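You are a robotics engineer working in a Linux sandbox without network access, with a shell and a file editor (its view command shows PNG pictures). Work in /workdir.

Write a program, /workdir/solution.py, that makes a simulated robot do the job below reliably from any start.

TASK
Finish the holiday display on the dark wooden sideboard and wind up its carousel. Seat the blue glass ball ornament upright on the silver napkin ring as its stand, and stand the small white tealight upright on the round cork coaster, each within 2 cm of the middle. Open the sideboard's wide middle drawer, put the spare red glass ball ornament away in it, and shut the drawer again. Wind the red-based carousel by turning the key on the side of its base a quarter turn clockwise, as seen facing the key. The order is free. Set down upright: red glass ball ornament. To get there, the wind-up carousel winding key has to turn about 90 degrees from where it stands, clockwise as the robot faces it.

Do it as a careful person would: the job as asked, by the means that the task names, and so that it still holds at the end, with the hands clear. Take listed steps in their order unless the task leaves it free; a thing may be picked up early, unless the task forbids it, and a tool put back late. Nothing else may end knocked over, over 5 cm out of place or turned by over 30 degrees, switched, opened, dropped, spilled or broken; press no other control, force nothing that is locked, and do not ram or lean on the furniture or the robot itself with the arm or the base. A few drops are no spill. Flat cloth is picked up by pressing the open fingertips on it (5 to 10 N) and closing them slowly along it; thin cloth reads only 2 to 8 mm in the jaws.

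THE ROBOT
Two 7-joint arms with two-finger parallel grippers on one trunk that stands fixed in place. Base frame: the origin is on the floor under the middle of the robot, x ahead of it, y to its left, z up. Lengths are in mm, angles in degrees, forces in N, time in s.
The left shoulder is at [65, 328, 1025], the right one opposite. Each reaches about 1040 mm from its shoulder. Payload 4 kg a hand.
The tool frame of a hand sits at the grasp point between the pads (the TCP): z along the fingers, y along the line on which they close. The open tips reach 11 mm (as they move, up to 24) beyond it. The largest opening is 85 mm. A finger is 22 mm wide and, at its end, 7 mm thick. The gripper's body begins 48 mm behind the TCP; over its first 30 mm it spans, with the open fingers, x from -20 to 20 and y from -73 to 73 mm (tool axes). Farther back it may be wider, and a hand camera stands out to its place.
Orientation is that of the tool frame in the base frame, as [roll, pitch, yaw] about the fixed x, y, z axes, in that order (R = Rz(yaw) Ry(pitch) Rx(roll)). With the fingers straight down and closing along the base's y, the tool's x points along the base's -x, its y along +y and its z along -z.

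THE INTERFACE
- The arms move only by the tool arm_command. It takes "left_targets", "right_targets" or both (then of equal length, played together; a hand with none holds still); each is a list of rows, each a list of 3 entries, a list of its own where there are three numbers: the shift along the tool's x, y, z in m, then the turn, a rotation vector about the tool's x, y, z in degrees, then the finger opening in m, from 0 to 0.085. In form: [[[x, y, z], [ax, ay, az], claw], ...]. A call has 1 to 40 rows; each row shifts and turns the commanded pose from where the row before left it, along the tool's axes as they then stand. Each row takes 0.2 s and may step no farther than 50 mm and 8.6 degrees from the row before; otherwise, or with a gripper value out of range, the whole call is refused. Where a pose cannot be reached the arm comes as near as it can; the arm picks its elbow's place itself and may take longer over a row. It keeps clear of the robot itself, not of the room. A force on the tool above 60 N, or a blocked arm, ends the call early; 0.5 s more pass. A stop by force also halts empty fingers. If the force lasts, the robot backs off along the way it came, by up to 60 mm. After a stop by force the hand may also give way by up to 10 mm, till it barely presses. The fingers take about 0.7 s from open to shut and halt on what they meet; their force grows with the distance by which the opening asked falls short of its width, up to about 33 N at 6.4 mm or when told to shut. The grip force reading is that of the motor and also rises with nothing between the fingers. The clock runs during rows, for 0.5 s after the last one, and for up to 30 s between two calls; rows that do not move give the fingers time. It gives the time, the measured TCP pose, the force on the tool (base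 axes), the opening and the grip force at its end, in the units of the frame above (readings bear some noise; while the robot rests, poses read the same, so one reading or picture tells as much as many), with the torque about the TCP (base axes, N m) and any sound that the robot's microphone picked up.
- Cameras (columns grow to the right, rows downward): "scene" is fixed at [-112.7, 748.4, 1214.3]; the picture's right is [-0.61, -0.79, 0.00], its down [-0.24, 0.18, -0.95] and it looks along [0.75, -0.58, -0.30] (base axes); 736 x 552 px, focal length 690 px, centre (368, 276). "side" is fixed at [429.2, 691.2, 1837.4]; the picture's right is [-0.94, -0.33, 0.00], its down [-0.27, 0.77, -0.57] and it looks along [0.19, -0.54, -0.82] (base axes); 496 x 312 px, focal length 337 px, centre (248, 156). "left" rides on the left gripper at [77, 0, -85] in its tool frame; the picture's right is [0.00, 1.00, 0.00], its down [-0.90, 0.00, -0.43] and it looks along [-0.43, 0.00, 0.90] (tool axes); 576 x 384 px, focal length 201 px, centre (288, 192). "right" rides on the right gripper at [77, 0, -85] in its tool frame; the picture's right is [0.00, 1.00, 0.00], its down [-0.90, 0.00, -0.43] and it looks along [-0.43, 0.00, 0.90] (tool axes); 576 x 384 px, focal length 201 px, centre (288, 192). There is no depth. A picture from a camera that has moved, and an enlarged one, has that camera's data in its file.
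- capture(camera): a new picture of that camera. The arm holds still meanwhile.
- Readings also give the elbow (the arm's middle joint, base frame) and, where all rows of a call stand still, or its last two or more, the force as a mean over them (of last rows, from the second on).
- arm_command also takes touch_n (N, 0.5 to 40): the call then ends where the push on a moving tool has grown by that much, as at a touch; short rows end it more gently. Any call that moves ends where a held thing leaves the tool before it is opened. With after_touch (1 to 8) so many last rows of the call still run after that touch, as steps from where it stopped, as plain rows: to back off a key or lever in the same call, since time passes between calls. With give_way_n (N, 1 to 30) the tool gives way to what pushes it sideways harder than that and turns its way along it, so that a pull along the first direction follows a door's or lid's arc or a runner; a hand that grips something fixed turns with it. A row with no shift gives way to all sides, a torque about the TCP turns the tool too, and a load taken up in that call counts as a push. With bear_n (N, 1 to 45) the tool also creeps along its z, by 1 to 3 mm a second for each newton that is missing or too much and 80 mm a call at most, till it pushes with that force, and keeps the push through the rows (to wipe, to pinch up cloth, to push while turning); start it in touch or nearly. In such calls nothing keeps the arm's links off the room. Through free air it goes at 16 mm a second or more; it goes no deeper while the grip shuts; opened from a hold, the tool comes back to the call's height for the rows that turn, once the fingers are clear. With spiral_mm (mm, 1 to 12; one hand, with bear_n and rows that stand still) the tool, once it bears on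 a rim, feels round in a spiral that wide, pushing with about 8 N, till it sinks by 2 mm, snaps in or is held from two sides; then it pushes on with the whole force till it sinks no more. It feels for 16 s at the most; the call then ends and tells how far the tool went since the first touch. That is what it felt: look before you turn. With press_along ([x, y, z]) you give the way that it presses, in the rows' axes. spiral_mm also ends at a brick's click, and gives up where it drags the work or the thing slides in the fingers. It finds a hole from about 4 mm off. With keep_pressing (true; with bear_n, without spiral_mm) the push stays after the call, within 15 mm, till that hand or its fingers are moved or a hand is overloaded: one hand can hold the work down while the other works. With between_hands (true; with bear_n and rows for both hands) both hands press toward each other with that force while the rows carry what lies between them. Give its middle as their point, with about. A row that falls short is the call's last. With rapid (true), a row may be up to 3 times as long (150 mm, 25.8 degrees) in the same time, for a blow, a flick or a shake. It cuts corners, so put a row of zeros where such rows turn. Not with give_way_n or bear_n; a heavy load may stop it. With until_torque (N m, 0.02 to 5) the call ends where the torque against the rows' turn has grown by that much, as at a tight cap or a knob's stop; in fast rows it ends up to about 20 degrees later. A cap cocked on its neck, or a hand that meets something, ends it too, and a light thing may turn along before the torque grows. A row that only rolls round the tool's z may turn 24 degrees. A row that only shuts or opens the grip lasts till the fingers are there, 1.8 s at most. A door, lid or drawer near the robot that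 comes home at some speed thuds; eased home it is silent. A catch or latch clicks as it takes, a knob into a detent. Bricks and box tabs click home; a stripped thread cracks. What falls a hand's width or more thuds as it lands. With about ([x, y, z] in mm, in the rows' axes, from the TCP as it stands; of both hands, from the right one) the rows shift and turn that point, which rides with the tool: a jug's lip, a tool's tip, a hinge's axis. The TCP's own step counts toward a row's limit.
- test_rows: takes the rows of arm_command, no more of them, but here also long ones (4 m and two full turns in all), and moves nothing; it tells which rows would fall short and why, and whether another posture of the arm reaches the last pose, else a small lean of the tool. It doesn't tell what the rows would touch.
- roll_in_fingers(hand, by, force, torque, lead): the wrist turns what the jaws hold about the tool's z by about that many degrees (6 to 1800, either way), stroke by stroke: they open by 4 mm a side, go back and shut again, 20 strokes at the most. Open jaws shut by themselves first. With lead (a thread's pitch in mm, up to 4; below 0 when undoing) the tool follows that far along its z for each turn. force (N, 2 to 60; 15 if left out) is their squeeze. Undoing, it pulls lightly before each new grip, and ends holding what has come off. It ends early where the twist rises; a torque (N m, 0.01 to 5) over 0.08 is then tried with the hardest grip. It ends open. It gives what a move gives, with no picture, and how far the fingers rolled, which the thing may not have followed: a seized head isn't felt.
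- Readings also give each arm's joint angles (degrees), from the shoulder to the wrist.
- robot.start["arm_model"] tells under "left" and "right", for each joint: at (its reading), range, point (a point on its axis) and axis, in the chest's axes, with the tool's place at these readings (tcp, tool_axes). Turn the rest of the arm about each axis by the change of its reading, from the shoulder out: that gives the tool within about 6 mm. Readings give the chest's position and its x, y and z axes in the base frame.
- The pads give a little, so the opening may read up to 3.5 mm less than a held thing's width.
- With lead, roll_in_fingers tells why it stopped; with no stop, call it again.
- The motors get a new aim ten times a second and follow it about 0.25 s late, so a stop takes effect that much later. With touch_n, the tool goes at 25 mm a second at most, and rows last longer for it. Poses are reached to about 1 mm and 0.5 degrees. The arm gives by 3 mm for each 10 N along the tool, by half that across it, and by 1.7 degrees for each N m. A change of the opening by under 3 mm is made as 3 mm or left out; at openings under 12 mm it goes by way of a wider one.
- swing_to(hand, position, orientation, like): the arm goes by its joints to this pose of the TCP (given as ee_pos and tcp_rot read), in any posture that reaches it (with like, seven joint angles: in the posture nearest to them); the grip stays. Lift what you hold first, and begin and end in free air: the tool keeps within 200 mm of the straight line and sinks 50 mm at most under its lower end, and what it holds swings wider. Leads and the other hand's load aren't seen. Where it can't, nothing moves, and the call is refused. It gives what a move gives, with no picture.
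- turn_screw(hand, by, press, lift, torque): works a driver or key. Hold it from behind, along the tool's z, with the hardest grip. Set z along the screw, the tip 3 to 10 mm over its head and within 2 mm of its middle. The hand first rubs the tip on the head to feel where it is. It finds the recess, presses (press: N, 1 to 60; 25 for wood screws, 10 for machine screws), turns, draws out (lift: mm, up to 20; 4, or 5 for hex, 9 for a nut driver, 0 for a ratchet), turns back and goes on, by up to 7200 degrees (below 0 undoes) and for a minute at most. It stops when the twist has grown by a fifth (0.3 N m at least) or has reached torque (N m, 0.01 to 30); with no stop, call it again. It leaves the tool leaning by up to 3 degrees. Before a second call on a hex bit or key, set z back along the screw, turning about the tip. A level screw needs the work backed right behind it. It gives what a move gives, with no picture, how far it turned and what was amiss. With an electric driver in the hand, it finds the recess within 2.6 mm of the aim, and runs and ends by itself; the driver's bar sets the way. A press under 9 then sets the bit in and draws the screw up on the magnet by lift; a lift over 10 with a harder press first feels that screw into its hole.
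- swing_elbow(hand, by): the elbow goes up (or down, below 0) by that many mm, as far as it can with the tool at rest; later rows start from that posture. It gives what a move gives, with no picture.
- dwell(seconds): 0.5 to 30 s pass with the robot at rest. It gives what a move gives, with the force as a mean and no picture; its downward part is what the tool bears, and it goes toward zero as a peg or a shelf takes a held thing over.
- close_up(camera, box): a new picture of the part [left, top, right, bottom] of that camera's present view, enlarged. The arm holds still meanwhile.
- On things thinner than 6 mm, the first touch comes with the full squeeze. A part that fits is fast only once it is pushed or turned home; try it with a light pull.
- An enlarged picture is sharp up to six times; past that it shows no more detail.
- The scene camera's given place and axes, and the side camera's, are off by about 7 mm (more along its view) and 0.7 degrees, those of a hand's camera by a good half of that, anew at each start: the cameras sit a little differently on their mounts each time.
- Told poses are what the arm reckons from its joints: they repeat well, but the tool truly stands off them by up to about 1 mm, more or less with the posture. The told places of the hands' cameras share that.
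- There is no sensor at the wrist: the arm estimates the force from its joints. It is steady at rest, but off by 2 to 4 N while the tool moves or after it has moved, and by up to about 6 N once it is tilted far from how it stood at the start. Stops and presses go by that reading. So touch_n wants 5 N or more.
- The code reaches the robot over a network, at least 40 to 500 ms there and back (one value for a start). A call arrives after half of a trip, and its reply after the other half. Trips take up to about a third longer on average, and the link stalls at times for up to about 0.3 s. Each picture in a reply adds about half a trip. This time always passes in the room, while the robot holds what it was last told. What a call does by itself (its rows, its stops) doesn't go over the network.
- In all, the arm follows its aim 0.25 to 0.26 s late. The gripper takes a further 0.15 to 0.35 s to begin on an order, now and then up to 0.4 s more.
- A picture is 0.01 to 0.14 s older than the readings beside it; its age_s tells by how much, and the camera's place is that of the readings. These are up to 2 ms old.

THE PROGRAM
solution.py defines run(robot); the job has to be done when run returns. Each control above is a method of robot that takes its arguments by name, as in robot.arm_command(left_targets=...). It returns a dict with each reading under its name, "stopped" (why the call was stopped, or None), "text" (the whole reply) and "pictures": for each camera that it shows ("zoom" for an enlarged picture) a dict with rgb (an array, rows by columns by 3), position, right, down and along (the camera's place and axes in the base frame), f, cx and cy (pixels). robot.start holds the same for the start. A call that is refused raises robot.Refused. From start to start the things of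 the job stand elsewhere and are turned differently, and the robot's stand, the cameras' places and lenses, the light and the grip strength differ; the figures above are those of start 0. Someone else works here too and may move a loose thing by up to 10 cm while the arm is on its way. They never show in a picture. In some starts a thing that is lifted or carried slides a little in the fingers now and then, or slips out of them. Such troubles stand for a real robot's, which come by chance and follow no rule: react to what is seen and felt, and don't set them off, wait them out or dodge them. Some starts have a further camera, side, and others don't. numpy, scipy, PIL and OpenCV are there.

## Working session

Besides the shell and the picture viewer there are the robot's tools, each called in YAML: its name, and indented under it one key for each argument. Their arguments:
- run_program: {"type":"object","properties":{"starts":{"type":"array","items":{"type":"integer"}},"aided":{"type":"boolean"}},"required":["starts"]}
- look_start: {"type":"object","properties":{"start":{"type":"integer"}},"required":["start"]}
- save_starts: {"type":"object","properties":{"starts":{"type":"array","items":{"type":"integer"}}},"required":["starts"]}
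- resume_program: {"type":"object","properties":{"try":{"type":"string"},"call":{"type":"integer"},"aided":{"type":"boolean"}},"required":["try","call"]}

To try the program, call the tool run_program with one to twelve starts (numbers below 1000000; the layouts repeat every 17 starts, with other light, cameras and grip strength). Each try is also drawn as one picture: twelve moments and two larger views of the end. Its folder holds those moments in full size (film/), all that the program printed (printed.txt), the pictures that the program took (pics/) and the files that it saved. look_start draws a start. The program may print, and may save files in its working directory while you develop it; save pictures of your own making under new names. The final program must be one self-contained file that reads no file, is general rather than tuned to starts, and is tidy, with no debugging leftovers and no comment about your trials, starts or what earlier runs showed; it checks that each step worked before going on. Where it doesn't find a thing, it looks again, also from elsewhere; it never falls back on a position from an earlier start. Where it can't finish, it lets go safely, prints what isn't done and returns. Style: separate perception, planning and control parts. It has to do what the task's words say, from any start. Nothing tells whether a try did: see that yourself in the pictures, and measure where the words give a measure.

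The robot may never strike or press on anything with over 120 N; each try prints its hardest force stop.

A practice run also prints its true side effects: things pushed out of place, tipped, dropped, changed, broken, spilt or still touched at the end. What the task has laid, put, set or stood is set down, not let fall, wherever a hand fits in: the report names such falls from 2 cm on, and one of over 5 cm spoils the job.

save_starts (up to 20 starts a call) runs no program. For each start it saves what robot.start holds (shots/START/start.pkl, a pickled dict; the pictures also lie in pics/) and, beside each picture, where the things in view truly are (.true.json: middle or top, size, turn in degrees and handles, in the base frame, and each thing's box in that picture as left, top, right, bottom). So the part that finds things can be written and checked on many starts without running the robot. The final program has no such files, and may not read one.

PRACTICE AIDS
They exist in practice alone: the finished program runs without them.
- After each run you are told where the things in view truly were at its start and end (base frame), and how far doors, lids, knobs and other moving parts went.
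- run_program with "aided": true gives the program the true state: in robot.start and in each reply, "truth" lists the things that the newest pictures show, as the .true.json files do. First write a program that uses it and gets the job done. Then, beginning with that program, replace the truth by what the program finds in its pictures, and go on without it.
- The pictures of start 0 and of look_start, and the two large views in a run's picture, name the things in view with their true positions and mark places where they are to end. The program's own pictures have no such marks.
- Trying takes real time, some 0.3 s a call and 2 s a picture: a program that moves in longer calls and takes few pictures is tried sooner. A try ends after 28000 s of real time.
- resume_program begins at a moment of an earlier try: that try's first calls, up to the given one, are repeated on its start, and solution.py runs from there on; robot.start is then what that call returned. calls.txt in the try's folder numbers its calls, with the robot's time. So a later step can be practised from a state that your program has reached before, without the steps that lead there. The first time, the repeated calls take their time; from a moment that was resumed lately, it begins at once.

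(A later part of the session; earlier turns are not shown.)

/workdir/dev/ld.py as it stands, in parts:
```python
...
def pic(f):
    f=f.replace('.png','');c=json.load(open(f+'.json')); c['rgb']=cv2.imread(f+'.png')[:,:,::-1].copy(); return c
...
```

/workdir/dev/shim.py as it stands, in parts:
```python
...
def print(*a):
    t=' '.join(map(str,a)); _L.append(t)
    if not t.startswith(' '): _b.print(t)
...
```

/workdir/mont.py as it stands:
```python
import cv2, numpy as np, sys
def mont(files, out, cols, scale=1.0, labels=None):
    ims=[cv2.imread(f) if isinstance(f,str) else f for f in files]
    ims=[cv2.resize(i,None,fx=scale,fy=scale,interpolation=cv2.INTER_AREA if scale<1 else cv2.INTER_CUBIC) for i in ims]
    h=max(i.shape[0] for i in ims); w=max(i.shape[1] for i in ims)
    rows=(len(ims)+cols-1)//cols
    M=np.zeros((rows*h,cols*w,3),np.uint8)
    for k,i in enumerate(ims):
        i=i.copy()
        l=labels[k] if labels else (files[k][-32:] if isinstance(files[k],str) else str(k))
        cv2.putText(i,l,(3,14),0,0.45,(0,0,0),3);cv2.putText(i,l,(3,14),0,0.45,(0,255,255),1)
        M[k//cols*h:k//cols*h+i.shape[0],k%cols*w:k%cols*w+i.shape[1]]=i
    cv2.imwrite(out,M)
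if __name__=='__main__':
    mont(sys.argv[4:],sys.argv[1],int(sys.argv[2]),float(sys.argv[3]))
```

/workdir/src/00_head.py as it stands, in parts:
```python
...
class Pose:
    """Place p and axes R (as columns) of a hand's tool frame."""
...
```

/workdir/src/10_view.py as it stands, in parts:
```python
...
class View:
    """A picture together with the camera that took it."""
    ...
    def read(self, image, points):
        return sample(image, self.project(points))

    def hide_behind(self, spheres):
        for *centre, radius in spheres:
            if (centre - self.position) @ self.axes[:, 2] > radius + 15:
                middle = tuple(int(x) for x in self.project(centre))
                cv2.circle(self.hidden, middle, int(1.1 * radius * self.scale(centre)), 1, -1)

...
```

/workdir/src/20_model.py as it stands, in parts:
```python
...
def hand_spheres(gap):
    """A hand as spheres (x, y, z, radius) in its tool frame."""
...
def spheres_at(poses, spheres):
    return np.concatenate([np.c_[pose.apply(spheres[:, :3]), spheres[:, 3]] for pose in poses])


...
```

```bash
cd /workdir && ls runs/008_start8 runs/008_start8/film runs/008_start8/pics | head -150; grep -n "" runs/008_start8/log.txt | sed -n 1,260p | cut -c1-220
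```

```text
runs/008_start8:
calls.txt
film
film.png
log.pkl
log.txt
pics
printed.txt
solution.py

runs/008_start8/film:
00_0s.png
01_21s.png
02_41s.png
03_68s.png
04_93s.png
05_112s.png
06_135s.png
07_163s.png
08_193s.png
09_242s.png
10_287s.png
11_325s.png

runs/008_start8/pics:
000_left.json
000_left.png
000_right.json
000_right.png
000_scene.json
000_scene.png
000_side.json
000_side.png
003_zoom.json
003_zoom.png
006_zoom.json
006_zoom.png
008_zoom.json
008_zoom.png
009_zoom.json
009_zoom.png
010_zoom.json
010_zoom.png
011_zoom.json
011_zoom.png
012_zoom.json
012_zoom.png
014_zoom.json
014_zoom.png
015_zoom.json
015_zoom.png
016_left.json
016_left.png
018_left.json
018_left.png
019_zoom.json
019_zoom.png
025_zoom.json
025_zoom.png
029_zoom.json
029_zoom.png
037_zoom.json
037_zoom.png
039_zoom.json
039_zoom.png
044_zoom.json
044_zoom.png
062_zoom.json
062_zoom.png
064_zoom.json
064_zoom.png
067_zoom.json
067_zoom.png
068_zoom.json
068_zoom.png
069_zoom.json
069_zoom.png
070_zoom.json
070_zoom.png
071_zoom.json
071_zoom.png
077_zoom.json
077_zoom.png
085_zoom.json
085_zoom.png
091_zoom.json
091_zoom.png
115_zoom.json
115_zoom.png
117_zoom.json
117_zoom.png
118_zoom.json
118_zoom.png
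119_zoom.json
119_zoom.png
120_zoom.json
120_zoom.png
128_zoom.json
128_zoom.png
138_zoom.json
138_zoom.png
139_zoom.json
139_zoom.png
140_zoom.json
140_zoom.png
141_zoom.json
141_zoom.png
142_zoom.json
142_zoom.png
143_zoom.json
143_zoom.png
144_zoom.json
144_zoom.png
145_zoom.json
145_zoom.png
146_zoom.json
146_zoom.png
148_zoom.json
148_zoom.png
149_zoom.json
149_zoom.png
150_zoom.json
150_zoom.png
151_zoom.json
151_zoom.png
152_zoom.json
152_zoom.png
153_zoom.json
153_zoom.png
156_zoom.json
156_zoom.png
157_zoom.json
157_zoom.png
158_zoom.json
158_zoom.png
159_zoom.json
159_zoom.png
160_zoom.json
160_zoom.png
161_zoom.json
161_zoom.png
163_zoom.json
163_zoom.png
164_zoom.json
164_zoom.png
165_zoom.json
165_zoom.png
166_zoom.json
166_zoom.png
167_zoom.json
1:   board [632. 296.   0.] 0.0 s2.14
2:  8 l swing dq 2 p[ 400.4  460.1 1250.4] q[ 20 -16  36  87   1  77  17] F[ 1.  -1.   1.4] g85.1/0.1  
3:   mount [-2.3 -0.4  2.1 -0.  -0.5 -0.4] s0.76
4:  15 r swing dq 3 p[ 400.3 -380.  1249.8] q[-12 -15   2  89  -7  77  14] F[0.4 1.7 0.4] g85.1/0.1  
5:   mount [ 5.2  0.5 -4.9  0.3  0.   0.1] s0.84
6:  19 l swing dq 2 p[ 600.2  190.1 1109.1] q[ 23  11   2  93  17  43 -30] F[-0.9  0.3  3.7] g85.1/0.0  
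7:   #3 sight red ornament [762.9 291.3 889.5] s0.81 err[-1.1 -0.7] tilt 0 foot 860.0
8:     cap 3
9:   #4 sight blue ornament [694.2  43.8 889.5] s0.78 err[-0.8  0.8] tilt 0 foot 860.0
10:     cap 5
11:   #5 sight coaster [719.2 160.  866. ] s0.75 err[-0.8 -0. ] tilt 0 foot 860.0
12:   #6 sight napkin ring [766.8   4.3 888. ] s0.58 err[-0.2  0.3] tilt 0 foot 860.0
13:   #7 sight tealight [903.2 341.2 875. ] s0.58 err[1.2 0.2] tilt 0 foot 860.0
14:  24 l arm_c rows 3  p[ 574.3  230.1 1110.1] q[ 19   6   3  99  14  41 -24] F[-1.   0.3  2.5] g85.1/0.0  
15:   carousel [ 767. -170.  860.] s0.62
16:   carousel [ 770.  -171.5  860. ] s0.75
17:   clutter 1590
18:  29 l swing dq 0 p[ 399.8  459.8 1250.3] q[-35 -11   0  86 -17  80  34] F[1.  0.5 1.5] g85.1/0.1  
19:  35 r swing dq 0 p[ 445.2  -41.6 1013.9] q[ 55  22   0  93  32  65 -79] F[ 0.  -1.   0.4] g85.1/0.1  
20:  38 r swing dq 1 p[493.1 296.2 779.7] q[  72   71    0   53   58   56 -107] F[-0.3  0.7  0.8] g85.1/0.0  
21:   #11 pull [633.4 324.2 755.4] s0.79 ([[635.0, 325.0, 754.0]], 0.0)
22:  42 r swing dq 0 p[512.3  62.  849.6] q[  62   46    0  107   93   44 -144] F[1.5 2.1 1. ] g85.1/0.0  
23:  44 r swing dq 2 p[ 533.7 -172.   920.4] q[  29   21   -2  128  108   22 -133] F[1.6 1.5 0.6] g85.1/0.1  
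24:   #12 key [ 699.  -170.7  892. ] a-0.2 s0.47 ([700.0, -170.0, 892.0], 0.1)
25: PLAN key_pushes [('r', 0.0), ('r', 0.1), ('r', 0.2), ('r', 0.5)] [ 77.7   0.  -62.9] [ 77.7   0.  -62.9]
26:  46 r swing dq 2 p[ 592.3 -157.8  969.4] q[  29   21   -2  122  111   26 -133] F[-0.1 -0.8 -0.5] g85.1/0.1  
27:  47 r arm_c rows 1  p[ 592.1 -157.8  969.7] q[  29   21   -2  122  111   26 -134] F[-0.2 -0.9 -0.8] g49.9/0.0  
28:  49 r arm_c rows 4  p[ 646.1 -156.8  961.1] q[  26   27   -2  114  112   23 -131] F[ 0.7 -0.7  0. ] g49.9/0.0  
29:  55 r arm_c rows 27 {'touch_n': 20} p[ 645.7 -161.5  896.2] q[  19   35   -9  118  131   32 -149] F[2.1 0.7 3.2] g50.4/0.1  
30:   #13 key [ 699.4 -170.8  892. ] a78.5 s0.42 ([700.0, -170.0, 892.0], 77.6)
31:  56 r arm_c rows 3 {'touch_n': 20} p[ 646.5 -158.6  894.2] q[  20   36   -9  117  130   32 -148] F[ 2.2 -1.   1.2] g50.4/0.7  
32:   #14 key [ 699.5 -170.3  892. ] a87.4 s0.46 ([700.0, -170.0, 892.0], 85.5)
33:  60 r arm_c rows 12  p[ 615.3 -170.5  964.8] q[  24   23   -4  120  117   25 -136] F[ 2.5 -0.6  1.3] g50.4/0.0  
34:  61 r swing dq 2 p[ 532.9 -171.   920. ] q[  29   21   -2  128  108   22 -133] F[2.  0.8 0.6] g50.4/0.2  
35:  63 r arm_c rows 1  p[ 533.2 -171.1  919.8] q[  29   21   -2  128  107   22 -132] F[1.6 0.8 1. ] g85.1/0.1  
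36:   #15 key [ 699.3 -169.9  892. ] a85.4 s0.54 ([700.0, -170.0, 892.0], 85.5)
37:Done: wind the carousel
38: PLAN pulls [('r', 0.6), ('r', 0.7), ('r', 0.7), ('r', 0.9)] [ 90.8  34.2 -24.3] [ 90.8  34.2 -24.3]
39:  68 r swing dq 0 p[484.8 303.9 906.7] q[ 75  60   0  84 112  58 -61] F[2.4 0.4 2.6] g85.1/0.1  
40:  70 r arm_c rows 1  p[484.7 304.  907.1] q[ 75  60   0  84 112  58 -61] F[2.2 0.3 2.8] g22.3/0.1  
41:  72 r arm_c rows 8  p[586.4 303.7 766.7] q[ 66  79   3  69 122  53 -69] F[-0.3  1.9  3.3] g22.3/0.0  
42:  75 r arm_c rows 12 {'touch_n': 6} p[616.  316.2 758.4] q[ 64  82   3  61 121  49 -65] F[1.9 0.1 3.1] g22.3/0.0  
43:  77 r arm_c rows 1  p[616.2 317.4 759.6] q[ 64  82   3  61 121  49 -65] F[2.  0.6 5.1] g6.4/25.9  
44:  86 r arm_c rows 40 {'touch_n': 30, 'give_way_n': 10} p[419.9 317.5 759.3] q[ 81  78  -2  76 112  67 -70] F[ 4.9 -2.1  5.6] g6.4/25.9  
45:  88 r arm_c rows 8 {'touch_n': 30, 'give_way_n': 10} p[380.4 317.6 759.4] q[ 84  77  -3  77 109  70 -69] F[ 6.7 -3.   7.9] g6.4/25.7  
46:  90 r arm_c rows 1  p[380.3 317.5 759.1] q[ 84  77  -3  77 109  70 -69] F[3.3 0.6 3.3] g22.1/0.1  
47:  92 r arm_c rows 10  p[345.3 307.2 906.6] q[ 86  59  -6  88 103  70 -60] F[1.  1.6 2.6] g22.1/0.2  
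48:  97 r swing dq 1 p[280.9 250.9 795.4] q[  84   50   -1  100   86   34 -132] F[ 0.7  1.6 -0.3] g22.1/0.1  
49:  99 r arm_c rows 1  p[280.9 251.  795.5] q[  84   50   -1  100   86   34 -132] F[ 0.9  1.6 -0.3] g85.1/0.0  
50:   #16 pull [398.2 324.  755.6] s0.71 ([[399.0, 325.0, 754.0]], 235.8)
51:  104 r swing dq 0 p[ 419.6  295.4 1001.2] q[ 70  48   0  50  26  67 -62] F[-0.4  0.   0.1] g85.1/0.0  
52:   #17 bare 45
53:  106 r swing dq 1 p[ 608.7  131.8 1109.6] q[ 48  35   0  56  22  59 -39] F[-0.3  4.2  0.3] g85.1/0.0  
54:   #18 sight red ornament [765.1 291.6 889.5] s0.78 err[ 1.1 -0.4] tilt 0 foot 860.0
55:     cap 3
56:   #19 sight blue ornament [694.5  43.8 889.5] s0.78 err[-0.5  0.8] tilt 0 foot 860.0
57:     cap 3
58:   #20 sight coaster [720.2 160.  866. ] s0.75 err[0.2 0. ] tilt 0 foot 860.0
59:   #21 sight napkin ring [766.7   4.1 888. ] s0.62 err[-0.3  0.1] tilt 0 foot 860.0
60:   #22 sight tealight [905.5 341.5 875. ] s0.57 err[3.5 0.5] tilt 0 foot 860.0
61: PLAN transfers [('l', 4.2), ('l', 4.2), ('l', 4.2), ('l', 4.2)] [ 54.2 -45.5 -70.7] [ 12.3 -69.6 -70.7]
62:  112 r swing dq 1 p[ 399.7 -379.8 1249.8] q[-14 -15   1  89  -7  77  15] F[ 1.4 -0.6  1. ] g85.1/0.0  
63:  116 l swing dq 1 p[765.3 291.2 967.5] q[-11  41  -1  79 -54  42  87] F[-0.6  0.   1.4] g85.1/0.1  
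64:  117 l arm_c rows 1  p[765.2 291.5 967.4] q[-11  41  -1  79 -54  42  87] F[-0.6  0.3  1.5] g77.3/0.0  
65:   #23 sight red ornament [764.3 291.5 889.5] s0.81 err[ 0.3 -0.5] tilt 0 foot 860.0
66:     cap 1
67:  118 l arm_c rows 1  p[763.8 291.9 957. ] q[-12  41  -2  80 -55  41  89] F[-2.1  1.3  2.2] g77.3/0.1  
68:  122 l arm_c rows 14 {'touch_n': 8} p[764.1 292.1 887.4] q[-15  48  -7  83 -60  34  99] F[-1.3  1.5  2.1] g77.3/0.2  
69:  123 l arm_c rows 1  p[764.  292.  887.6] q[-15  48  -7  83 -60  34  99] F[-1.2  1.3  2.1] g59.6/9.3  
70:  128 l arm_c rows 20  p[543.7 182.8 905.3] q[-19  37 -15 104 -50  50 124] F[1.2 2.  2.3] g59.6/10.2  
71:  131 l arm_c rows 10  p[543.8 184.4 766.3] q[-22  55 -19 105 -58  36 142] F[-1.3  0.3  0.6] g59.6/9.1  
72:   #24 sight red ornament [543.2 184.9 768.5] s0.62 err[-0.8  0.9] tilt 1 foot 738.0
73:     cap 2
74:  132 l arm_c rows 1  p[543.9 184.1 764.6] q[-21  55 -18 104 -56  37 141] F[0.7 0.1 1.5] g59.6/9.1  
75:  135 l arm_c rows 16 {'touch_n': 5} p[544.1 183.2 751. ] q[-22  58 -19 104 -58  35 144] F[0.5 1.5 2.5] g59.1/8.0 stopped in row 13 (left hand): the force on the tool changed by as much as was asked; the commanded pos
76:  136 l arm_c rows 1  p[544.  183.2 750.9] q[-22  58 -19 104 -58  35 144] F[0.4 1.6 2. ] g76.8/0.0  
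77:  140 l arm_c rows 14  p[544.3 182.1 968.1] q[-18  31 -14 100 -46  57 115] F[ 1.   2.6 -0.5] g76.8/0.1  
78:   #25 sight red ornament [546.6 184.4 752.5] s0.84 err[-0.4  0.4] tilt 0 foot 723.0
79:     cap 1
80:Done: put the red ornament into the drawer
81: PLAN pulls [('r', 1.7), ('r', 1.7), ('r', 1.9), ('r', 1.9)] [ 90.8  34.2 -24.3] [ 90.8  34.2 -24.3]
82:  146 l swing dq 1 p[ 399.4  460.  1250.1] q[-36 -11   0  86 -17  80  35] F[ 1.1 -1.   1.7] g76.8/0.0  
83:  147 l arm_c rows 1  p[ 399.6  459.9 1249.9] q[-36 -11   0  86 -17  80  35] F[ 1.1 -1.   1.5] g84.9/0.1  
84:  151 r swing dq 1 p[ 561.1 -216.8 1082.7] q[37 22 -1 89 47 72 66] F[ 0.5 -1.3  0.1] g85.1/0.0  
85:  154 r swing dq 0 p[349.6 304.  906.4] q[ 89  58   0  89 101  66 118] F[ 1.4 -0.5  4.7] g85.1/0.1  
86:  156 r arm_c rows 1  p[349.7 303.9 906.6] q[ 89  58   0  89 101  66 118] F[ 1.4 -0.3  4.6] g22.1/0.0  
87:  158 r arm_c rows 7  p[350.3 303.9 767.4] q[ 90  75   2  82 104  68 107] F[-0.1  0.8  2.5] g22.1/0.0  
88:  161 r arm_c rows 12 {'touch_n': 6} p[381.3 316.  757.4] q[ 87  77   3  78 105  65 108] F[ 0.3 -0.4  3.1] g22.1/0.0  
89:  163 r arm_c rows 1  p[382.1 315.8 759.2] q[ 87  77   3  78 105  65 108] F[-0.4 -1.8  6. ] g6.4/25.8  
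90:  172 r arm_c rows 40 {'touch_n': 30, 'give_way_n': 10} p[579.4 315.8 759.3] q[ 71  81  10  66 116  48 110] F[-2.9 -0.6  5.5] g6.4/26.0  
91:  173 r arm_c rows 5 {'touch_n': 30, 'give_way_n': 10} p[605.5 315.8 759.3] q[ 69  82  11  63 116  46 111] F[ 0.2 -1.3  4.8] g6.4/25.8  
92:  177 r arm_c rows 14 {'touch_n': 12, 'give_way_n': 10} p[618.  315.7 759.2] q[ 68  82  12  61 116  45 112] F[-5.5 -4.8  5.6] g6.4/26.3  
93:  178 r arm_c rows 1  p[617.9 315.6 759. ] q[ 68  82  12  61 116  45 112] F[0.8 1.2 2.6] g22.1/0.1  
94:  181 r arm_c rows 12  p[488.  306.2 906.7] q[ 80  60  10  84 108  51 116] F[0.6 1.5 0.3] g22.1/0.1  
95:  187 r swing dq 9 p[301.6 380.5 695.7] q[75 66  5 78 24  1 69] F[1.  0.7 1.1] g22.1/0.1  
96:  192 r swing dq 1 p[529.2 293.9 784.2] q[ 70  71  -1  73 -76 -51  39] F[ 0.7 -0.1  1.8] g22.1/0.0  
97:  194 r arm_c rows 1  p[529.2 294.  783.8] q[ 70  71  -1  73 -76 -51  39] F[ 0.  -0.2  2.6] g85.1/0.1  
98:   #26 pull [634.  324.1 755.3] s0.77 ([[635.0, 325.0, 754.0]], 0.0)
99:Done: shut the drawer
100:  199 r swing dq 4 p[ 575.9  190.1 1085.8] q[  58   44   -4   48 -138  -69  111] F[ 2.  -0.2  0. ] g85.1/0.0  
101:   #27 sight blue ornament [694.   44.  889.5] s0.73 err[-1.  1.] tilt 0 foot 860.0
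102:     cap 6
103:   #28 sight coaster [719.5 160.2 866. ] s0.75 err[-0.5  0.2] tilt 0 foot 860.0
104:   #29 sight napkin ring [766.4   4.5 888. ] s0.55 err[-0.6  0.5] tilt 0 foot 860.0
105:   #30 sight tealight [905.6 341.3 875. ] s0.54 err[3.6 0.3] tilt 0 foot 860.0
106: PLAN transfers [('l', 4.2), ('l', 4.2), ('l', 4.3), ('l', 4.4)] [ 70.7   0.  -70.7] [ 69.6 -12.3 -70.7]
107:  206 r swing dq 0 p[ 717.6  -27.4 1500.2] q[ 21  14  -3  69 -73   4  62] F[0.9 0.6 4.4] g85.1/0.0  
108:  210 r swing dq 2 p[ 399.7 -379.8 1249.9] q[-13 -15   2  89  -7  77  14] F[0.7 0.5 0.4] g85.1/0.0  
109:  215 l swing dq 4 p[896.7 341.1 965.2] q[-20  59 -49  59  67  38 -36] F[-0.9  1.8  2.6] g84.9/0.0  
110:  217 l arm_c rows 1  p[896.6 341.6 965.2] q[-20  59 -49  59  67  38 -36] F[-1.   2.2  2.6] g54.7/0.0  
111:   #31 sight tealight [902.2 340.4 875. ] s0.64 err[ 0.2 -0.6] tilt 0 foot 860.0
112:  219 l arm_c rows 4  p[893.3 340.2 902.8] q[-19  61 -43  64  73  30 -45] F[-1.1  0.5  2.6] g54.7/0.0  
113:  220 l arm_c rows 4 {'touch_n': 8} p[894.1 339.5 891.2] q[-18  62 -42  64  74  29 -47] F[0.5 0.4 8.3] g55.2/0.5  
114:  221 l arm_c rows 1  p[892.6 340.1 885.3] q[-18  62 -42  64  74  29 -47] F[-0.7 -1.5  1.9] g34.0/0.0  
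115:  223 l arm_c rows 1  p[892.6 340.  885.3] q[-18  62 -42  64  74  29 -47] F[-0.8 -1.4  1.8] g31.3/0.2  
116:  224 l arm_c rows 1  p[892.6 340.  885.4] q[-18  62 -42  64  74  29 -47] F[-0.7 -1.5  1.8] g55.2/0.0  
117:  226 l arm_c rows 5  p[892.9 340.9 965.4] q[-20  58 -49  60  67  38 -37] F[ 0.8 -0.3  1.5] g55.2/0.2  
118:Trying to stand the tealight on the coaster: the fingers closed without the tealight
119:  229 l swing dq 1 p[ 600.8  189.9 1109.7] q[ 21  11   0  93  18  43 -30] F[1.5 0.9 1.6] g55.2/0.1  
120:  231 l arm_c rows 1  p[ 601.1  189.9 1109.5] q[ 21  11   0  93  18  43 -30] F[1.7 0.9 1.6] g85.1/0.1  
121:   #32 sight blue ornament [694.1  43.5 889.5] s0.78 err[-0.9  0.5] tilt 0 foot 860.0
122:     cap 5
123:   #33 sight coaster [719.1 159.7 866. ] s0.75 err[-0.9 -0.3] tilt 0 foot 860.0
124:   #34 sight napkin ring [766.6   4.  888. ] s0.56 err[-0.4  0. ] tilt 0 foot 860.0
125:   #35 sight tealight [908.5 341.6 875. ] s0.07 err[ 14.5 -48.4] tilt 90 foot 853.0
126:   #38 sight tealight [715.9 193.2 875. ] s0.29 err[-178.1 -196.8] tilt 90 foot 853.0
127:   #39 sight tealight [715.7 193.3 875. ] s0.28 err[-178.3 -196.7] tilt 90 foot 853.0
128:   #40 sight tealight [687.1 168.1 875. ] s0.23 err[-206.9 -221.9] tilt 90 foot 853.0
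129:  236 l swing dq 1 p[ 621.5   93.7 1109.9] q[22 17  0 86 -2 42  4] F[-0.8  2.   1.5] g85.1/0.0  
130:   #41 sight tealight [895.3 348.3 875. ] s0.08 err[  1.3 -41.7] tilt 90 foot 853.0
131:   #44 sight tealight [705.2  89.5 875. ] s0.25 err[-188.8 -300.5] tilt 90 foot 853.0
132:   #45 sight tealight [716.3 189.8 875. ] s0.26 err[-177.7 -200.2] tilt 90 foot 853.0
133:   #46 sight tealight [705.7  -7.8 875. ] s0.20 err[-188.3 -397.8] tilt 90 foot 853.0
134:  242 l swing dq 1 p[ 621.5  286.  1109.7] q[ 18  15   1  88  29  52 -54] F[ 0.5 -1.1  2.3] g85.1/0.0  
135:   #47 sight tealight [909.1 338.  875. ] s0.07 err[ 15.1 -52. ] tilt 90 foot 853.0
136:   #50 sight tealight [716.1 197.4 875. ] s0.28 err[-177.9 -192.6] tilt 90 foot 853.0
137:   #51 sight tealight [760.8  17.  875. ] s0.34 err[-133.2 -373. ] tilt 90 foot 853.0
138:   #52 sight tealight [782.2 655.2 875. ] s0.24 err[-111.8  265.2] tilt 90 foot 853.0
139:  246 l swing dq 2 p[ 631.2   78.3 1109.5] q[ 40  32   2  62  34  75 -75] F[-1.  -0.9  4.5] g85.1/0.1  
140:   #53 sight tealight [896.4 347.7 875. ] s0.08 err[  2.4 -42.3] tilt 90 foot 853.0
141:   #56 sight tealight [705.5  89.1 875. ] s0.26 err[-188.5 -300.9] tilt 90 foot 853.0
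142:   #57 sight tealight [717.2 189.2 875. ] s0.26 err[-176.8 -200.8] tilt 90 foot 853.0
143:   #58 sight tealight [706.1  -6.6 875. ] s0.20 err[-187.9 -396.6] tilt 90 foot 853.0
144:  252 l swing dq 2 p[ 874.2  188.4 1329.8] q[ 13  29   3  66  88   3 -91] F[-1.2 -1.8  2.6] g85.1/0.1  
145:  257 l swing dq 2 p[ 665.8  347.5 1109.3] q[ -16   26    2   72  145  -68 -108] F[ 2.3 -0.7  2.4] g85.1/0.1  
146:   #59 sight tealight [900.7 341.9 875. ] s0.07 err[  6.7 -48.1] tilt 90 foot 853.0
147:   #62 sight tealight [717.3 197.  875. ] s0.30 err[-176.7 -193. ] tilt 90 foot 853.0
148:   #63 sight tealight [717.8 196.8 875. ] s0.30 err[-176.2 -193.2] tilt 90 foot 853.0
149:   #64 sight tealight [759.4  18.5 875. ] s0.29 err[-134.6 -371.5] tilt 90 foot 853.0
150:  263 l swing dq 2 p[ 837.    35.9 1289.2] q[ 20  31   2  68  91  -4 -88] F[-1.8 -0.2  2.9] g85.1/0.0  
151:  267 l swing dq 0 p[ 576.  -125.8 1084.9] q[ 56  35   0  65  40  60 -70] F[-0.9  0.5  1.9] g85.1/0.1  
152:   #65 sight tealight [913.6 334.9 875. ] s0.16 err[ 19.6 -55.1] tilt 90 foot 853.0
153:   #68 sight tealight [702.9  -6.4 875. ] s0.19 err[-191.1 -396.4] tilt 90 foot 853.0
154:   #69 sight tealight [685.3 139.6 875. ] s0.22 err[-208.7 -250.4] tilt 90 foot 853.0
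155:   #70 sight tealight [ 702.7 -295.9  875. ] s0.22 err[-191.3 -685.9] tilt 90 foot 853.0
156:  273 l swing dq 2 p[ 865.6  228.7 1287.9] q[ 10  28   2  72  95   2 -99] F[ 0.5 -0.3  2.5] g85.1/0.1  
157:  277 l swing dq 4 p[ 600.7  620.1 1109.8] q[ -37   21    4   80  150  -54 -128] F[ 0.6 -3.1  1.5] g85.1/0.0  
158:   #71 sight tealight [907.8 347.5 875. ] s0.03 err[ 13.8 -42.5] tilt 90 foot 853.0
159:   #74 sight tealight [790.1 516.  875. ] s0.18 err[-103.9  126. ] tilt 90 foot 853.0
160:   #75 sight tealight [704.7 855.3 875. ] s0.19 err[-189.3  465.3] tilt 90 foot 853.0
161:   #76 sight tealight [704.5 607.8 875. ] s0.21 err[-189.5  217.8] tilt 90 foot 853.0
162:Trying to stand the tealight on the coaster: not found: tealight
163:  283 l swing dq 2 p[ 780.9  416.5 1297.3] q[ -9  16   0  86  83  -5 -78] F[-0.7  0.3  3.1] g85.1/0.0  
164:  287 l swing dq 4 p[ 601.1  190.  1110.3] q[ 18  11  -4  93  19  43 -32] F[ 0.5 -0.5  0.7] g85.1/0.1  
165:   #77 sight blue ornament [693.9  43.9 889.5] s0.78 err[-1.1  0.9] tilt 0 foot 860.0
166:     cap 5
167:   #78 sight coaster [719.  160.2 866. ] s0.76 err[-1.   0.2] tilt 0 foot 860.0
168:   #79 sight napkin ring [766.4   4.5 888. ] s0.57 err[-0.6  0.5] tilt 0 foot 860.0
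169:   #80 sight tealight [907.9 333.  875. ] s0.07 err[ 13.9 -57. ] tilt 90 foot 853.0
170:   #83 sight tealight [714.9 194.2 875. ] s0.26 err[-179.1 -195.8] tilt 90 foot 853.0
171:   #84 sight tealight [686.9 168.4 875. ] s0.22 err[-207.1 -221.6] tilt 90 foot 853.0
172:   #85 sight tealight [715.8 193.6 875. ] s0.26 err[-178.2 -196.4] tilt 90 foot 853.0
173: PLAN transfers [('l', 0.5), ('l', 0.6), ('l', 0.6), ('l', 0.6)] [ 64.3   0.  -76.6] [ 64.3   0.  -76.6]
174:  293 l swing dq 1 p[693.7  43.8 967.9] q[ 34  36   1  84  41  31 -63] F[-0.3  0.2  3.4] g85.1/0.2  
175:  295 l arm_c rows 1  p[693.6  44.  968. ] q[ 34  36   1  84  41  31 -63] F[-0.4  0.5  3.2] g77.3/0.0  
176:   #86 sight blue ornament [694.9  42.6 889.5] s0.86 err[-0.1 -0.4] tilt 0 foot 860.0
177:     cap 1
178:  296 l arm_c rows 1  p[694.8  42.4 955.9] q[ 35  37   2  85  42  30 -65] F[-0.9  1.3  4.2] g77.3/0.1  
179:  299 l arm_c rows 14 {'touch_n': 8} p[695.3  42.8 887.7] q[ 39  43  10  89  45  20 -74] F[0.  1.4 4.7] g77.3/0.1  
180:  301 l arm_c rows 1  p[695.5  42.6 888.9] q[ 39  43  10  89  45  20 -74] F[ 0.6 -0.2  3.9] g58.9/7.2  
181:  303 l arm_c rows 4  p[696.5  44.3 929.2] q[ 36  39   5  86  42  26 -67] F[-0.1  0.2  1.4] g58.9/7.1  
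182:   #87 sight napkin ring [766.5   3.6 888. ] s0.71 err[-0.5 -0.4] tilt 0 foot 860.0
183:  305 l arm_c rows 7  p[766.6   4.3 930.1] q[ 33  49   0  66  38  36 -58] F[-0.2 -0.8  3.6] g58.9/7.3  
184:  306 l arm_c rows 1  p[767.2   3.5 930.2] q[ 32  49  -1  65  37  36 -57] F[-1.6  0.5  2.5] g58.9/7.1  
185:   #88 sight blue ornament [767.3   3.3 931.5] s0.71 err[0.3 0.3] tilt 0 foot 901.0
186:     cap 1
187:  307 l arm_c rows 1  p[766.1   2.9 927.9] q[ 32  49   0  66  37  35 -58] F[-1.2 -1.3  1.3] g58.9/7.4  
188:  311 l arm_c rows 15 {'touch_n': 5} p[766.6   4.1 911. ] q[ 33  50   0  67  38  34 -59] F[-0.6  2.2  4.9] g58.9/6.9 stopped in row 15 (left hand): the force on the tool changed by as much as was asked; the commanded
189:  312 l arm_c rows 1  p[766.6   4.1 910.9] q[ 33  50   0  67  38  34 -59] F[-0.2  2.2  3.8] g77.3/0.1  
190:  314 l arm_c rows 6  p[766.4   4.8 994.8] q[ 31  46  -4  60  34  44 -51] F[1.5 0.7 3.2] g77.3/0.0  
191:   #89 sight blue ornament [767.5   4.1 915.5] s0.71 err[0.5 0.1] tilt 0 foot 882.0
192:     cap 3
193:Done: seat the blue ornament on the ring
194:  317 l swing dq 1 p[ 600.9  190.6 1110.1] q[ 20  11  -1  93  19  43 -31] F[0.  0.3 0.9] g76.8/0.1  
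195:  318 l arm_c rows 1  p[ 601.   190.5 1109.8] q[ 20  11  -1  93  19  43 -31] F[-0.6  1.   2.3] g85.1/0.0  
196:   #90 sight blue ornament [763.2   8.1 915.5] s0.69 err[-3.8  4.1] tilt 0 foot 882.0
197:     cap 6
198:   #91 sight coaster [719. 160. 866.] s0.75 err[-1. -0.] tilt 0 foot 860.0
199:   #92 sight tealight [897.8 337.3 875. ] s0.07 err[  3.8 -52.7] tilt 90 foot 853.0
200:   #95 sight tealight [716.  193.4 875. ] s0.27 err[-178.  -196.6] tilt 90 foot 853.0
201:   #96 sight tealight [715.5 193.8 875. ] s0.26 err[-178.5 -196.2] tilt 90 foot 853.0
202:   #97 sight tealight [782.2 174.2 875. ] s0.19 err[-111.8 -215.8] tilt 90 foot 853.0
203:  325 l swing dq 1 p[ 400.   459.8 1250. ] q[-36 -11  -1  86 -17  80  35] F[ 1.1 -0.9  1.1] g85.1/0.0  
```

```bash
cd /workdir && python3 mont.py tmp/a.png 2 1.0 runs/008_start8/pics/120_zoom.png runs/008_start8/pics/128_zoom.png runs/008_start8/pics/141_zoom.png runs/008_start8/pics/143_zoom.png runs/008_start8/pics/016_left.png runs/008_start8/pics/018_left.png; cat runs/008_start8/printed.txt | cut -c1-300; sed -n 126,136p runs/008_start8/calls.txt | cut -c1-400
```

```text
Done: wind the carousel
Done: put the red ornament into the drawer
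Done: shut the drawer
Trying to stand the tealight on the coaster: the fingers closed without the tealight
Trying to stand the tealight on the coaster: not found: tealight
Done: seat the blue ornament on the ring
126 241.9 s swing_to
127 242.1 s close_up
128 242.3 s close_up
129 242.5 s close_up
130 243.2 s close_up
131 243.4 s close_up
132 243.7 s close_up
133 246.0 s swing_to
134 246.1 s close_up
135 246.4 s close_up
136 246.6 s close_up
```

View /workdir/tmp/a.png

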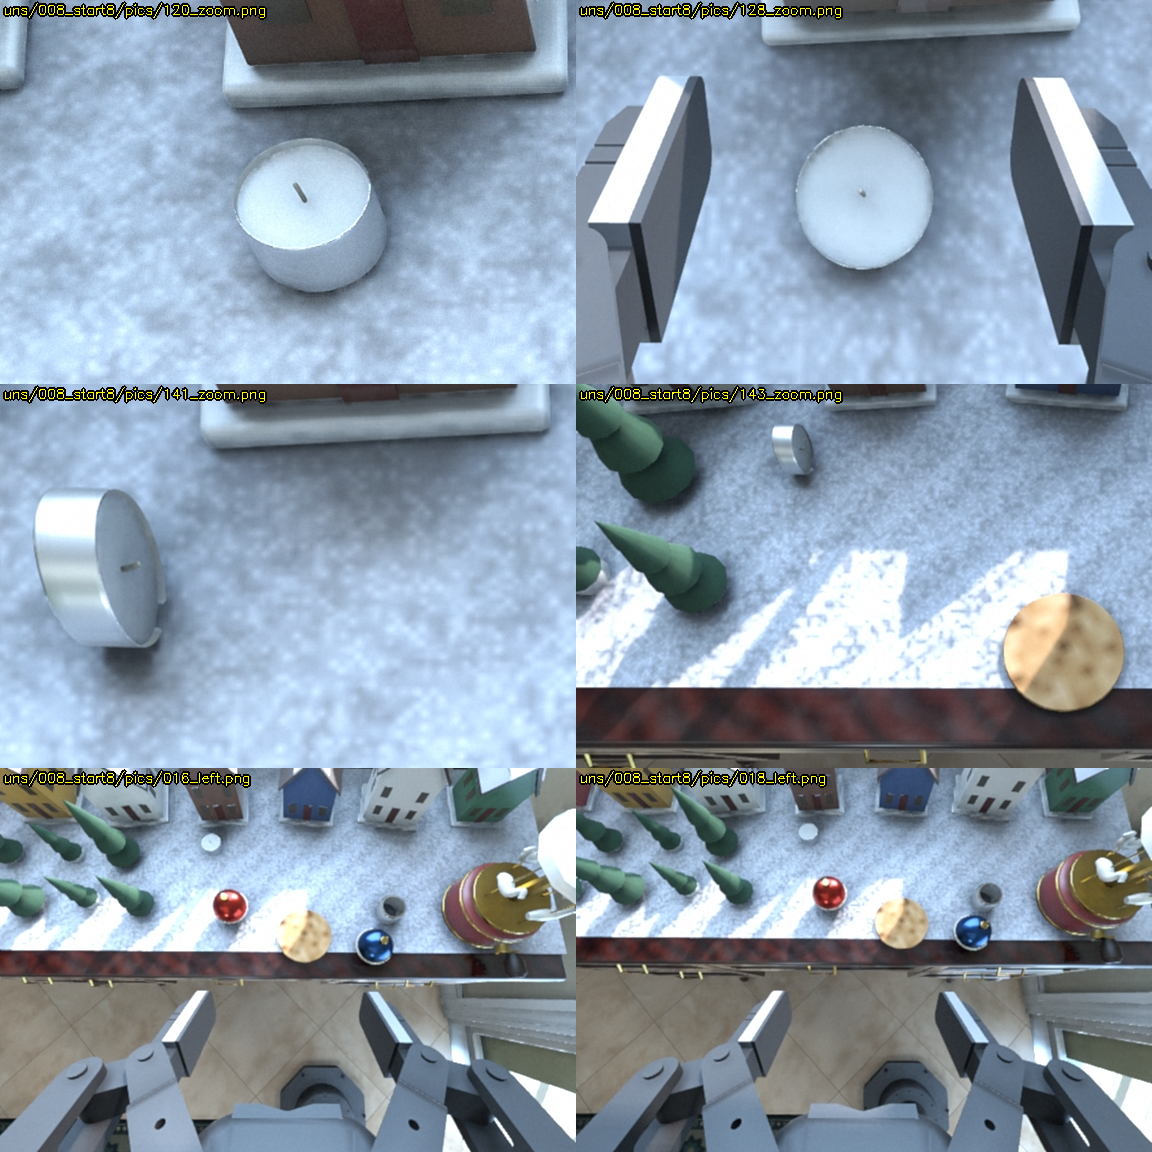

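```bash
cd /workdir && sed -n 100,118p runs/008_start8/calls.txt; cp solution.py tmp/solution_008.py; cat > solution.py <<'E'
def run(robot):
    r=robot.capture(camera='left')
    t=r['truth']
    if isinstance(t,dict): t=t['things']
    for x in t:
        if 'teal' in x['name']: print(x)
    print(r['left_ee_pos'],r['time'])
E
python3 mont.py tmp/a.png 3 0.8 runs/008_start9/pics/138_zoom.png runs/008_start9/pics/164_zoom.png runs/008_start9/pics/168_zoom.png; grep -n "coaster\|tealight" runs/008_start9/log.txt | cut -c1-200
```

```text
100 217.0 s test_rows
101 217.1 s close_up
102 218.7 s arm_command
103 220.1 s arm_command
104 221.4 s arm_command
105 222.7 s arm_command
106 224.0 s arm_command
107 225.6 s arm_command
108 229.1 s swing_to
109 230.6 s arm_command
110 230.8 s close_up
111 231.0 s close_up
112 231.3 s close_up
113 231.6 s close_up
114 231.8 s close_up
115 232.1 s close_up
116 232.7 s close_up
117 232.9 s close_up
118 233.2 s close_up
11:   #5 sight coaster [ 650.7 -380.   866. ] s0.75 err[-0.3  2. ] tilt 0 foot 860.0
13:   #7 sight tealight [ 872.7 -253.3  875. ] s0.46 err[2.7 1.7] tilt 0 foot 860.0
64:   #20 sight coaster [ 650.3 -379.8  866. ] s0.71 err[-0.7  2.2] tilt 0 foot 860.0
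66:   #22 sight tealight [ 872.1 -253.8  875. ] s0.50 err[2.1 1.2] tilt 0 foot 860.0
108:   #28 sight coaster [ 651.5 -379.8  866. ] s0.73 err[0.5 2.2] tilt 0 foot 860.0
110:   #30 sight tealight [ 873.3 -253.2  875. ] s0.53 err[3.3 1.8] tilt 0 foot 860.0
115:   #31 sight tealight [ 869.7 -254.6  875. ] s0.53 err[-0.3  0.4] tilt 0 foot 860.0
120:   #32 sight coaster [ 650.8 -380.2  866. ] s0.00 err[-0.2  1.8] tilt 0 foot 860.0
123:   #33 sight tealight [ 871.4 -253.2  891. ] s0.50 err[-0.6  0.8] tilt 1 foot 876.0
128:Trying to stand the tealight on the coaster: the coaster is no longer where it was seen
134:   #35 sight coaster [ 651.3 -379.7  866. ] s0.74 err[0.3 2.3] tilt 0 foot 860.0
136:   #37 sight tealight [ 873.1 -252.8  875. ] s0.52 err[3.1 2.2] tilt 0 foot 860.0
141:   #38 sight tealight [ 869.6 -254.2  875. ] s0.51 err[-0.4  0.8] tilt 0 foot 860.0
146:   #39 sight coaster [ 650.9 -380.6  866. ] s0.00 err[-0.1  1.4] tilt 0 foot 860.0
149:   #40 sight tealight [ 869.6 -252.8  891. ] s0.34 err[-0.4  1.2] tilt 0 foot 878.0
152:Trying to stand the tealight on the coaster: the tealight is not seen in the fingers
158:   #42 sight coaster [ 651.3 -379.8  866. ] s0.75 err[0.3 2.2] tilt 0 foot 860.0
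160:   #44 sight tealight [ 870.4 -248.7  875. ] s0.50 err[2.4 2.3] tilt 0 foot 860.0
187:   #50 sight coaster [ 651.5 -380.2  866. ] s0.73 err[0.5 1.8] tilt 0 foot 860.0
188:   #51 sight tealight [ 870.5 -249.2  875. ] s0.52 err[2.5 1.8] tilt 0 foot 860.0
```

View /workdir/tmp/a.png

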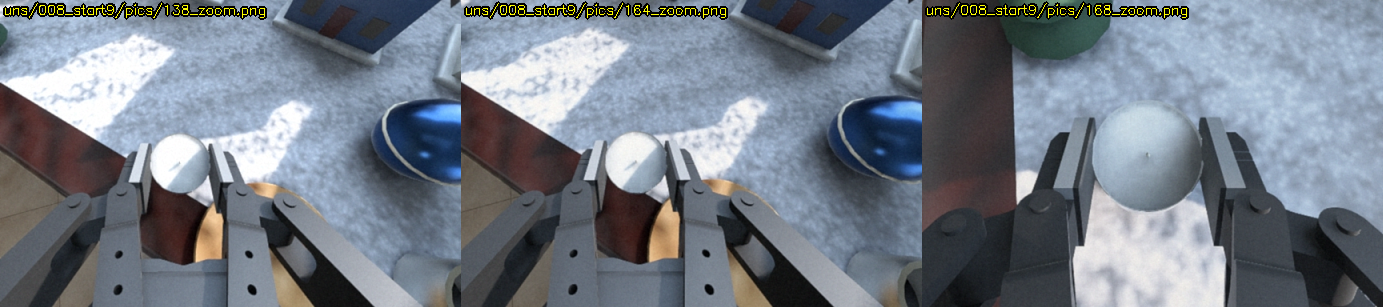

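resume_program:
  try: "008_start8"
  call: 102
  aided: true

```text
start 8: the program crashed; ended at 219 s after 1 calls; force stops 0; side effects: none; picture: runs/009_start8/film.png
truly, at the start (base frame, mm): lowboy middle drawer middle [802.0, 325.0, 749.0], slid to 0.0 (shut 0.0, open 320.0); blue glass ornament middle [695.0, 43.0, 892.0], turned 8.0 degrees; sterling napkin ring middle [767.0, 4.0, 874.0], turned -81.0 degrees; tealight middle [902.0, 341.0, 868.0], turned 41.0 degrees; coaster middle [720.0, 160.0, 863.0], turned -154.0 degrees; red glass ornament middle [764.0, 292.0, 892.0], turned -76.0 degrees; wind-up carousel winding key middle [668.0, -183.0, 892.0], turned to 0.1 degrees (shut 0.0, open 360.0); wind-up carousel platform middle [770.0, -170.0, 997.0], turned to -0.0 degrees (shut 0.0, open 360.0); village fir tree middle [776.0, 464.0, 905.0], turned 180.0 degrees; wind-up carousel middle [770.0, -170.0, 887.0], turned -90.0 degrees
truly, at the end (base frame, mm): lowboy middle drawer middle [802.0, 325.0, 749.0], slid to 0.0 (shut 0.0, open 320.0); blue glass ornament middle [695.0, 43.0, 892.0], turned 8.0 degrees; sterling napkin ring middle [767.0, 4.0, 874.0], turned -81.0 degrees; tealight middle [893.0, 394.0, 868.0], turned 38.0 degrees; coaster middle [720.0, 160.0, 863.0], turned -154.0 degrees; red glass ornament middle [783.0, 184.0, 755.0], turned -111.0 degrees; wind-up carousel winding key middle [668.0, -171.0, 879.0], turned to 85.5 degrees (shut 0.0, open 360.0); village inn middle [999.0, 326.0, 927.0], turned -86.0 degrees; village fir tree middle [881.0, 510.0, 915.0], turned 180.0 degrees; village fir tree middle [776.0, 464.0, 905.0], turned 180.0 degrees; village post office middle [997.0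, 500.0, 919.0], turned -84.0 degrees; village school middle [1001.0, 151.0, 916.0], turned -95.0 degrees; village fir tree middle [787.0, 564.0, 895.0], turned 180.0 degrees; village fir tree middle [881.0, 610.0, 895.0], turned 180.0 degrees; village bakery middle [1000.0, 673.0, 929.0], turned -90.0 degrees; village fir tree middle [780.0, 672.0, 915.0], turned 180.0 degrees
truly, parts that move: lowboy middle drawer slides from 0 (shut) to 320 (open) mm: 0 at the start, 0 to 235.8 on the way, 0 at the end; wind-up carousel winding key turns from 0 (shut) to 360 (open) degrees: 0.1 at the start, 0.1 to 85.5 on the way, 85.5 at the end; wind-up carousel platform turns from 0 (shut) to 360 (open) degrees: -0 at the start, -0 to 203.2 on the way, 203.2 at the end; lowboy upper right drawer slides from 0 (shut) to 320 (open) mm: 0 at the start, 0 to 0 on the way, 0 at the end; lowboy lower right drawer slides from 0 (shut) to 320 (open) mm: 0 at the start, 0 to 0 on the way, 0 at the end
{'name': 'tealight', 'centre': [893.0, 394.0, 868.0], 'size': [38.0, 38.0, 17.0], 'yaw': 38.0, 'tilt': 0, 'foot_top_z': [860.0, 877.0]}
Traceback (most recent call last):
  File "solution.py", line 7, in run
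    print(r['left_ee_pos'],r['time'])
          ~^^^^^^^^^^^^^^^
KeyError: 'left_ee_pos'
```

```bash
cd /workdir && cat >> dev/ld.py <<'E'
def replay(d):
    S=pickle.load(open(d+'/log.pkl','rb'))
    fs=[f for f in sorted(glob.glob(d+'/pics/*.png'),key=lambda f:int(os.path.basename(f).split('_')[0])) if '/000_' not in f]
    fs=fs[len(fs)-len(S['views']):] if len(fs)>=len(S['views']) else fs[2:]
    for n,(e,f) in enumerate(zip(S['views'],fs),1):
        v=View(pic(f)); v.position,v.axes=e['position'],e['axes']; e['P']=Pose(*e['pose'])
        assert abs(v.f-e['f'])<1,(f,v.f,e['f'])
        v.hide_behind(spheres_at([e['P']],hand_spheres(e.get('realgap',e['gap']))))
        e['view'],e['file'],e['n']=v,f,n
    return S
E
cat > tmp/t1.py <<'E'
exec(open('dev/ld.py').read())
S=replay('runs/008_start9'); out=[]
for n in (8,32,40,23,24,13):
    e=S['views'][n-1]; v=e['view']; im=v.rgb[:,:,::-1].copy(); im[v.hidden>0,1]//=2
    cv2.imwrite(f'tmp/h{n}.png',im); out.append(f'tmp/h{n}.png')
os.system('python3 mont.py tmp/a.png 3 0.8 '+' '.join(out))
E
python3 tmp/t1.py
```

```text
(no output)
```

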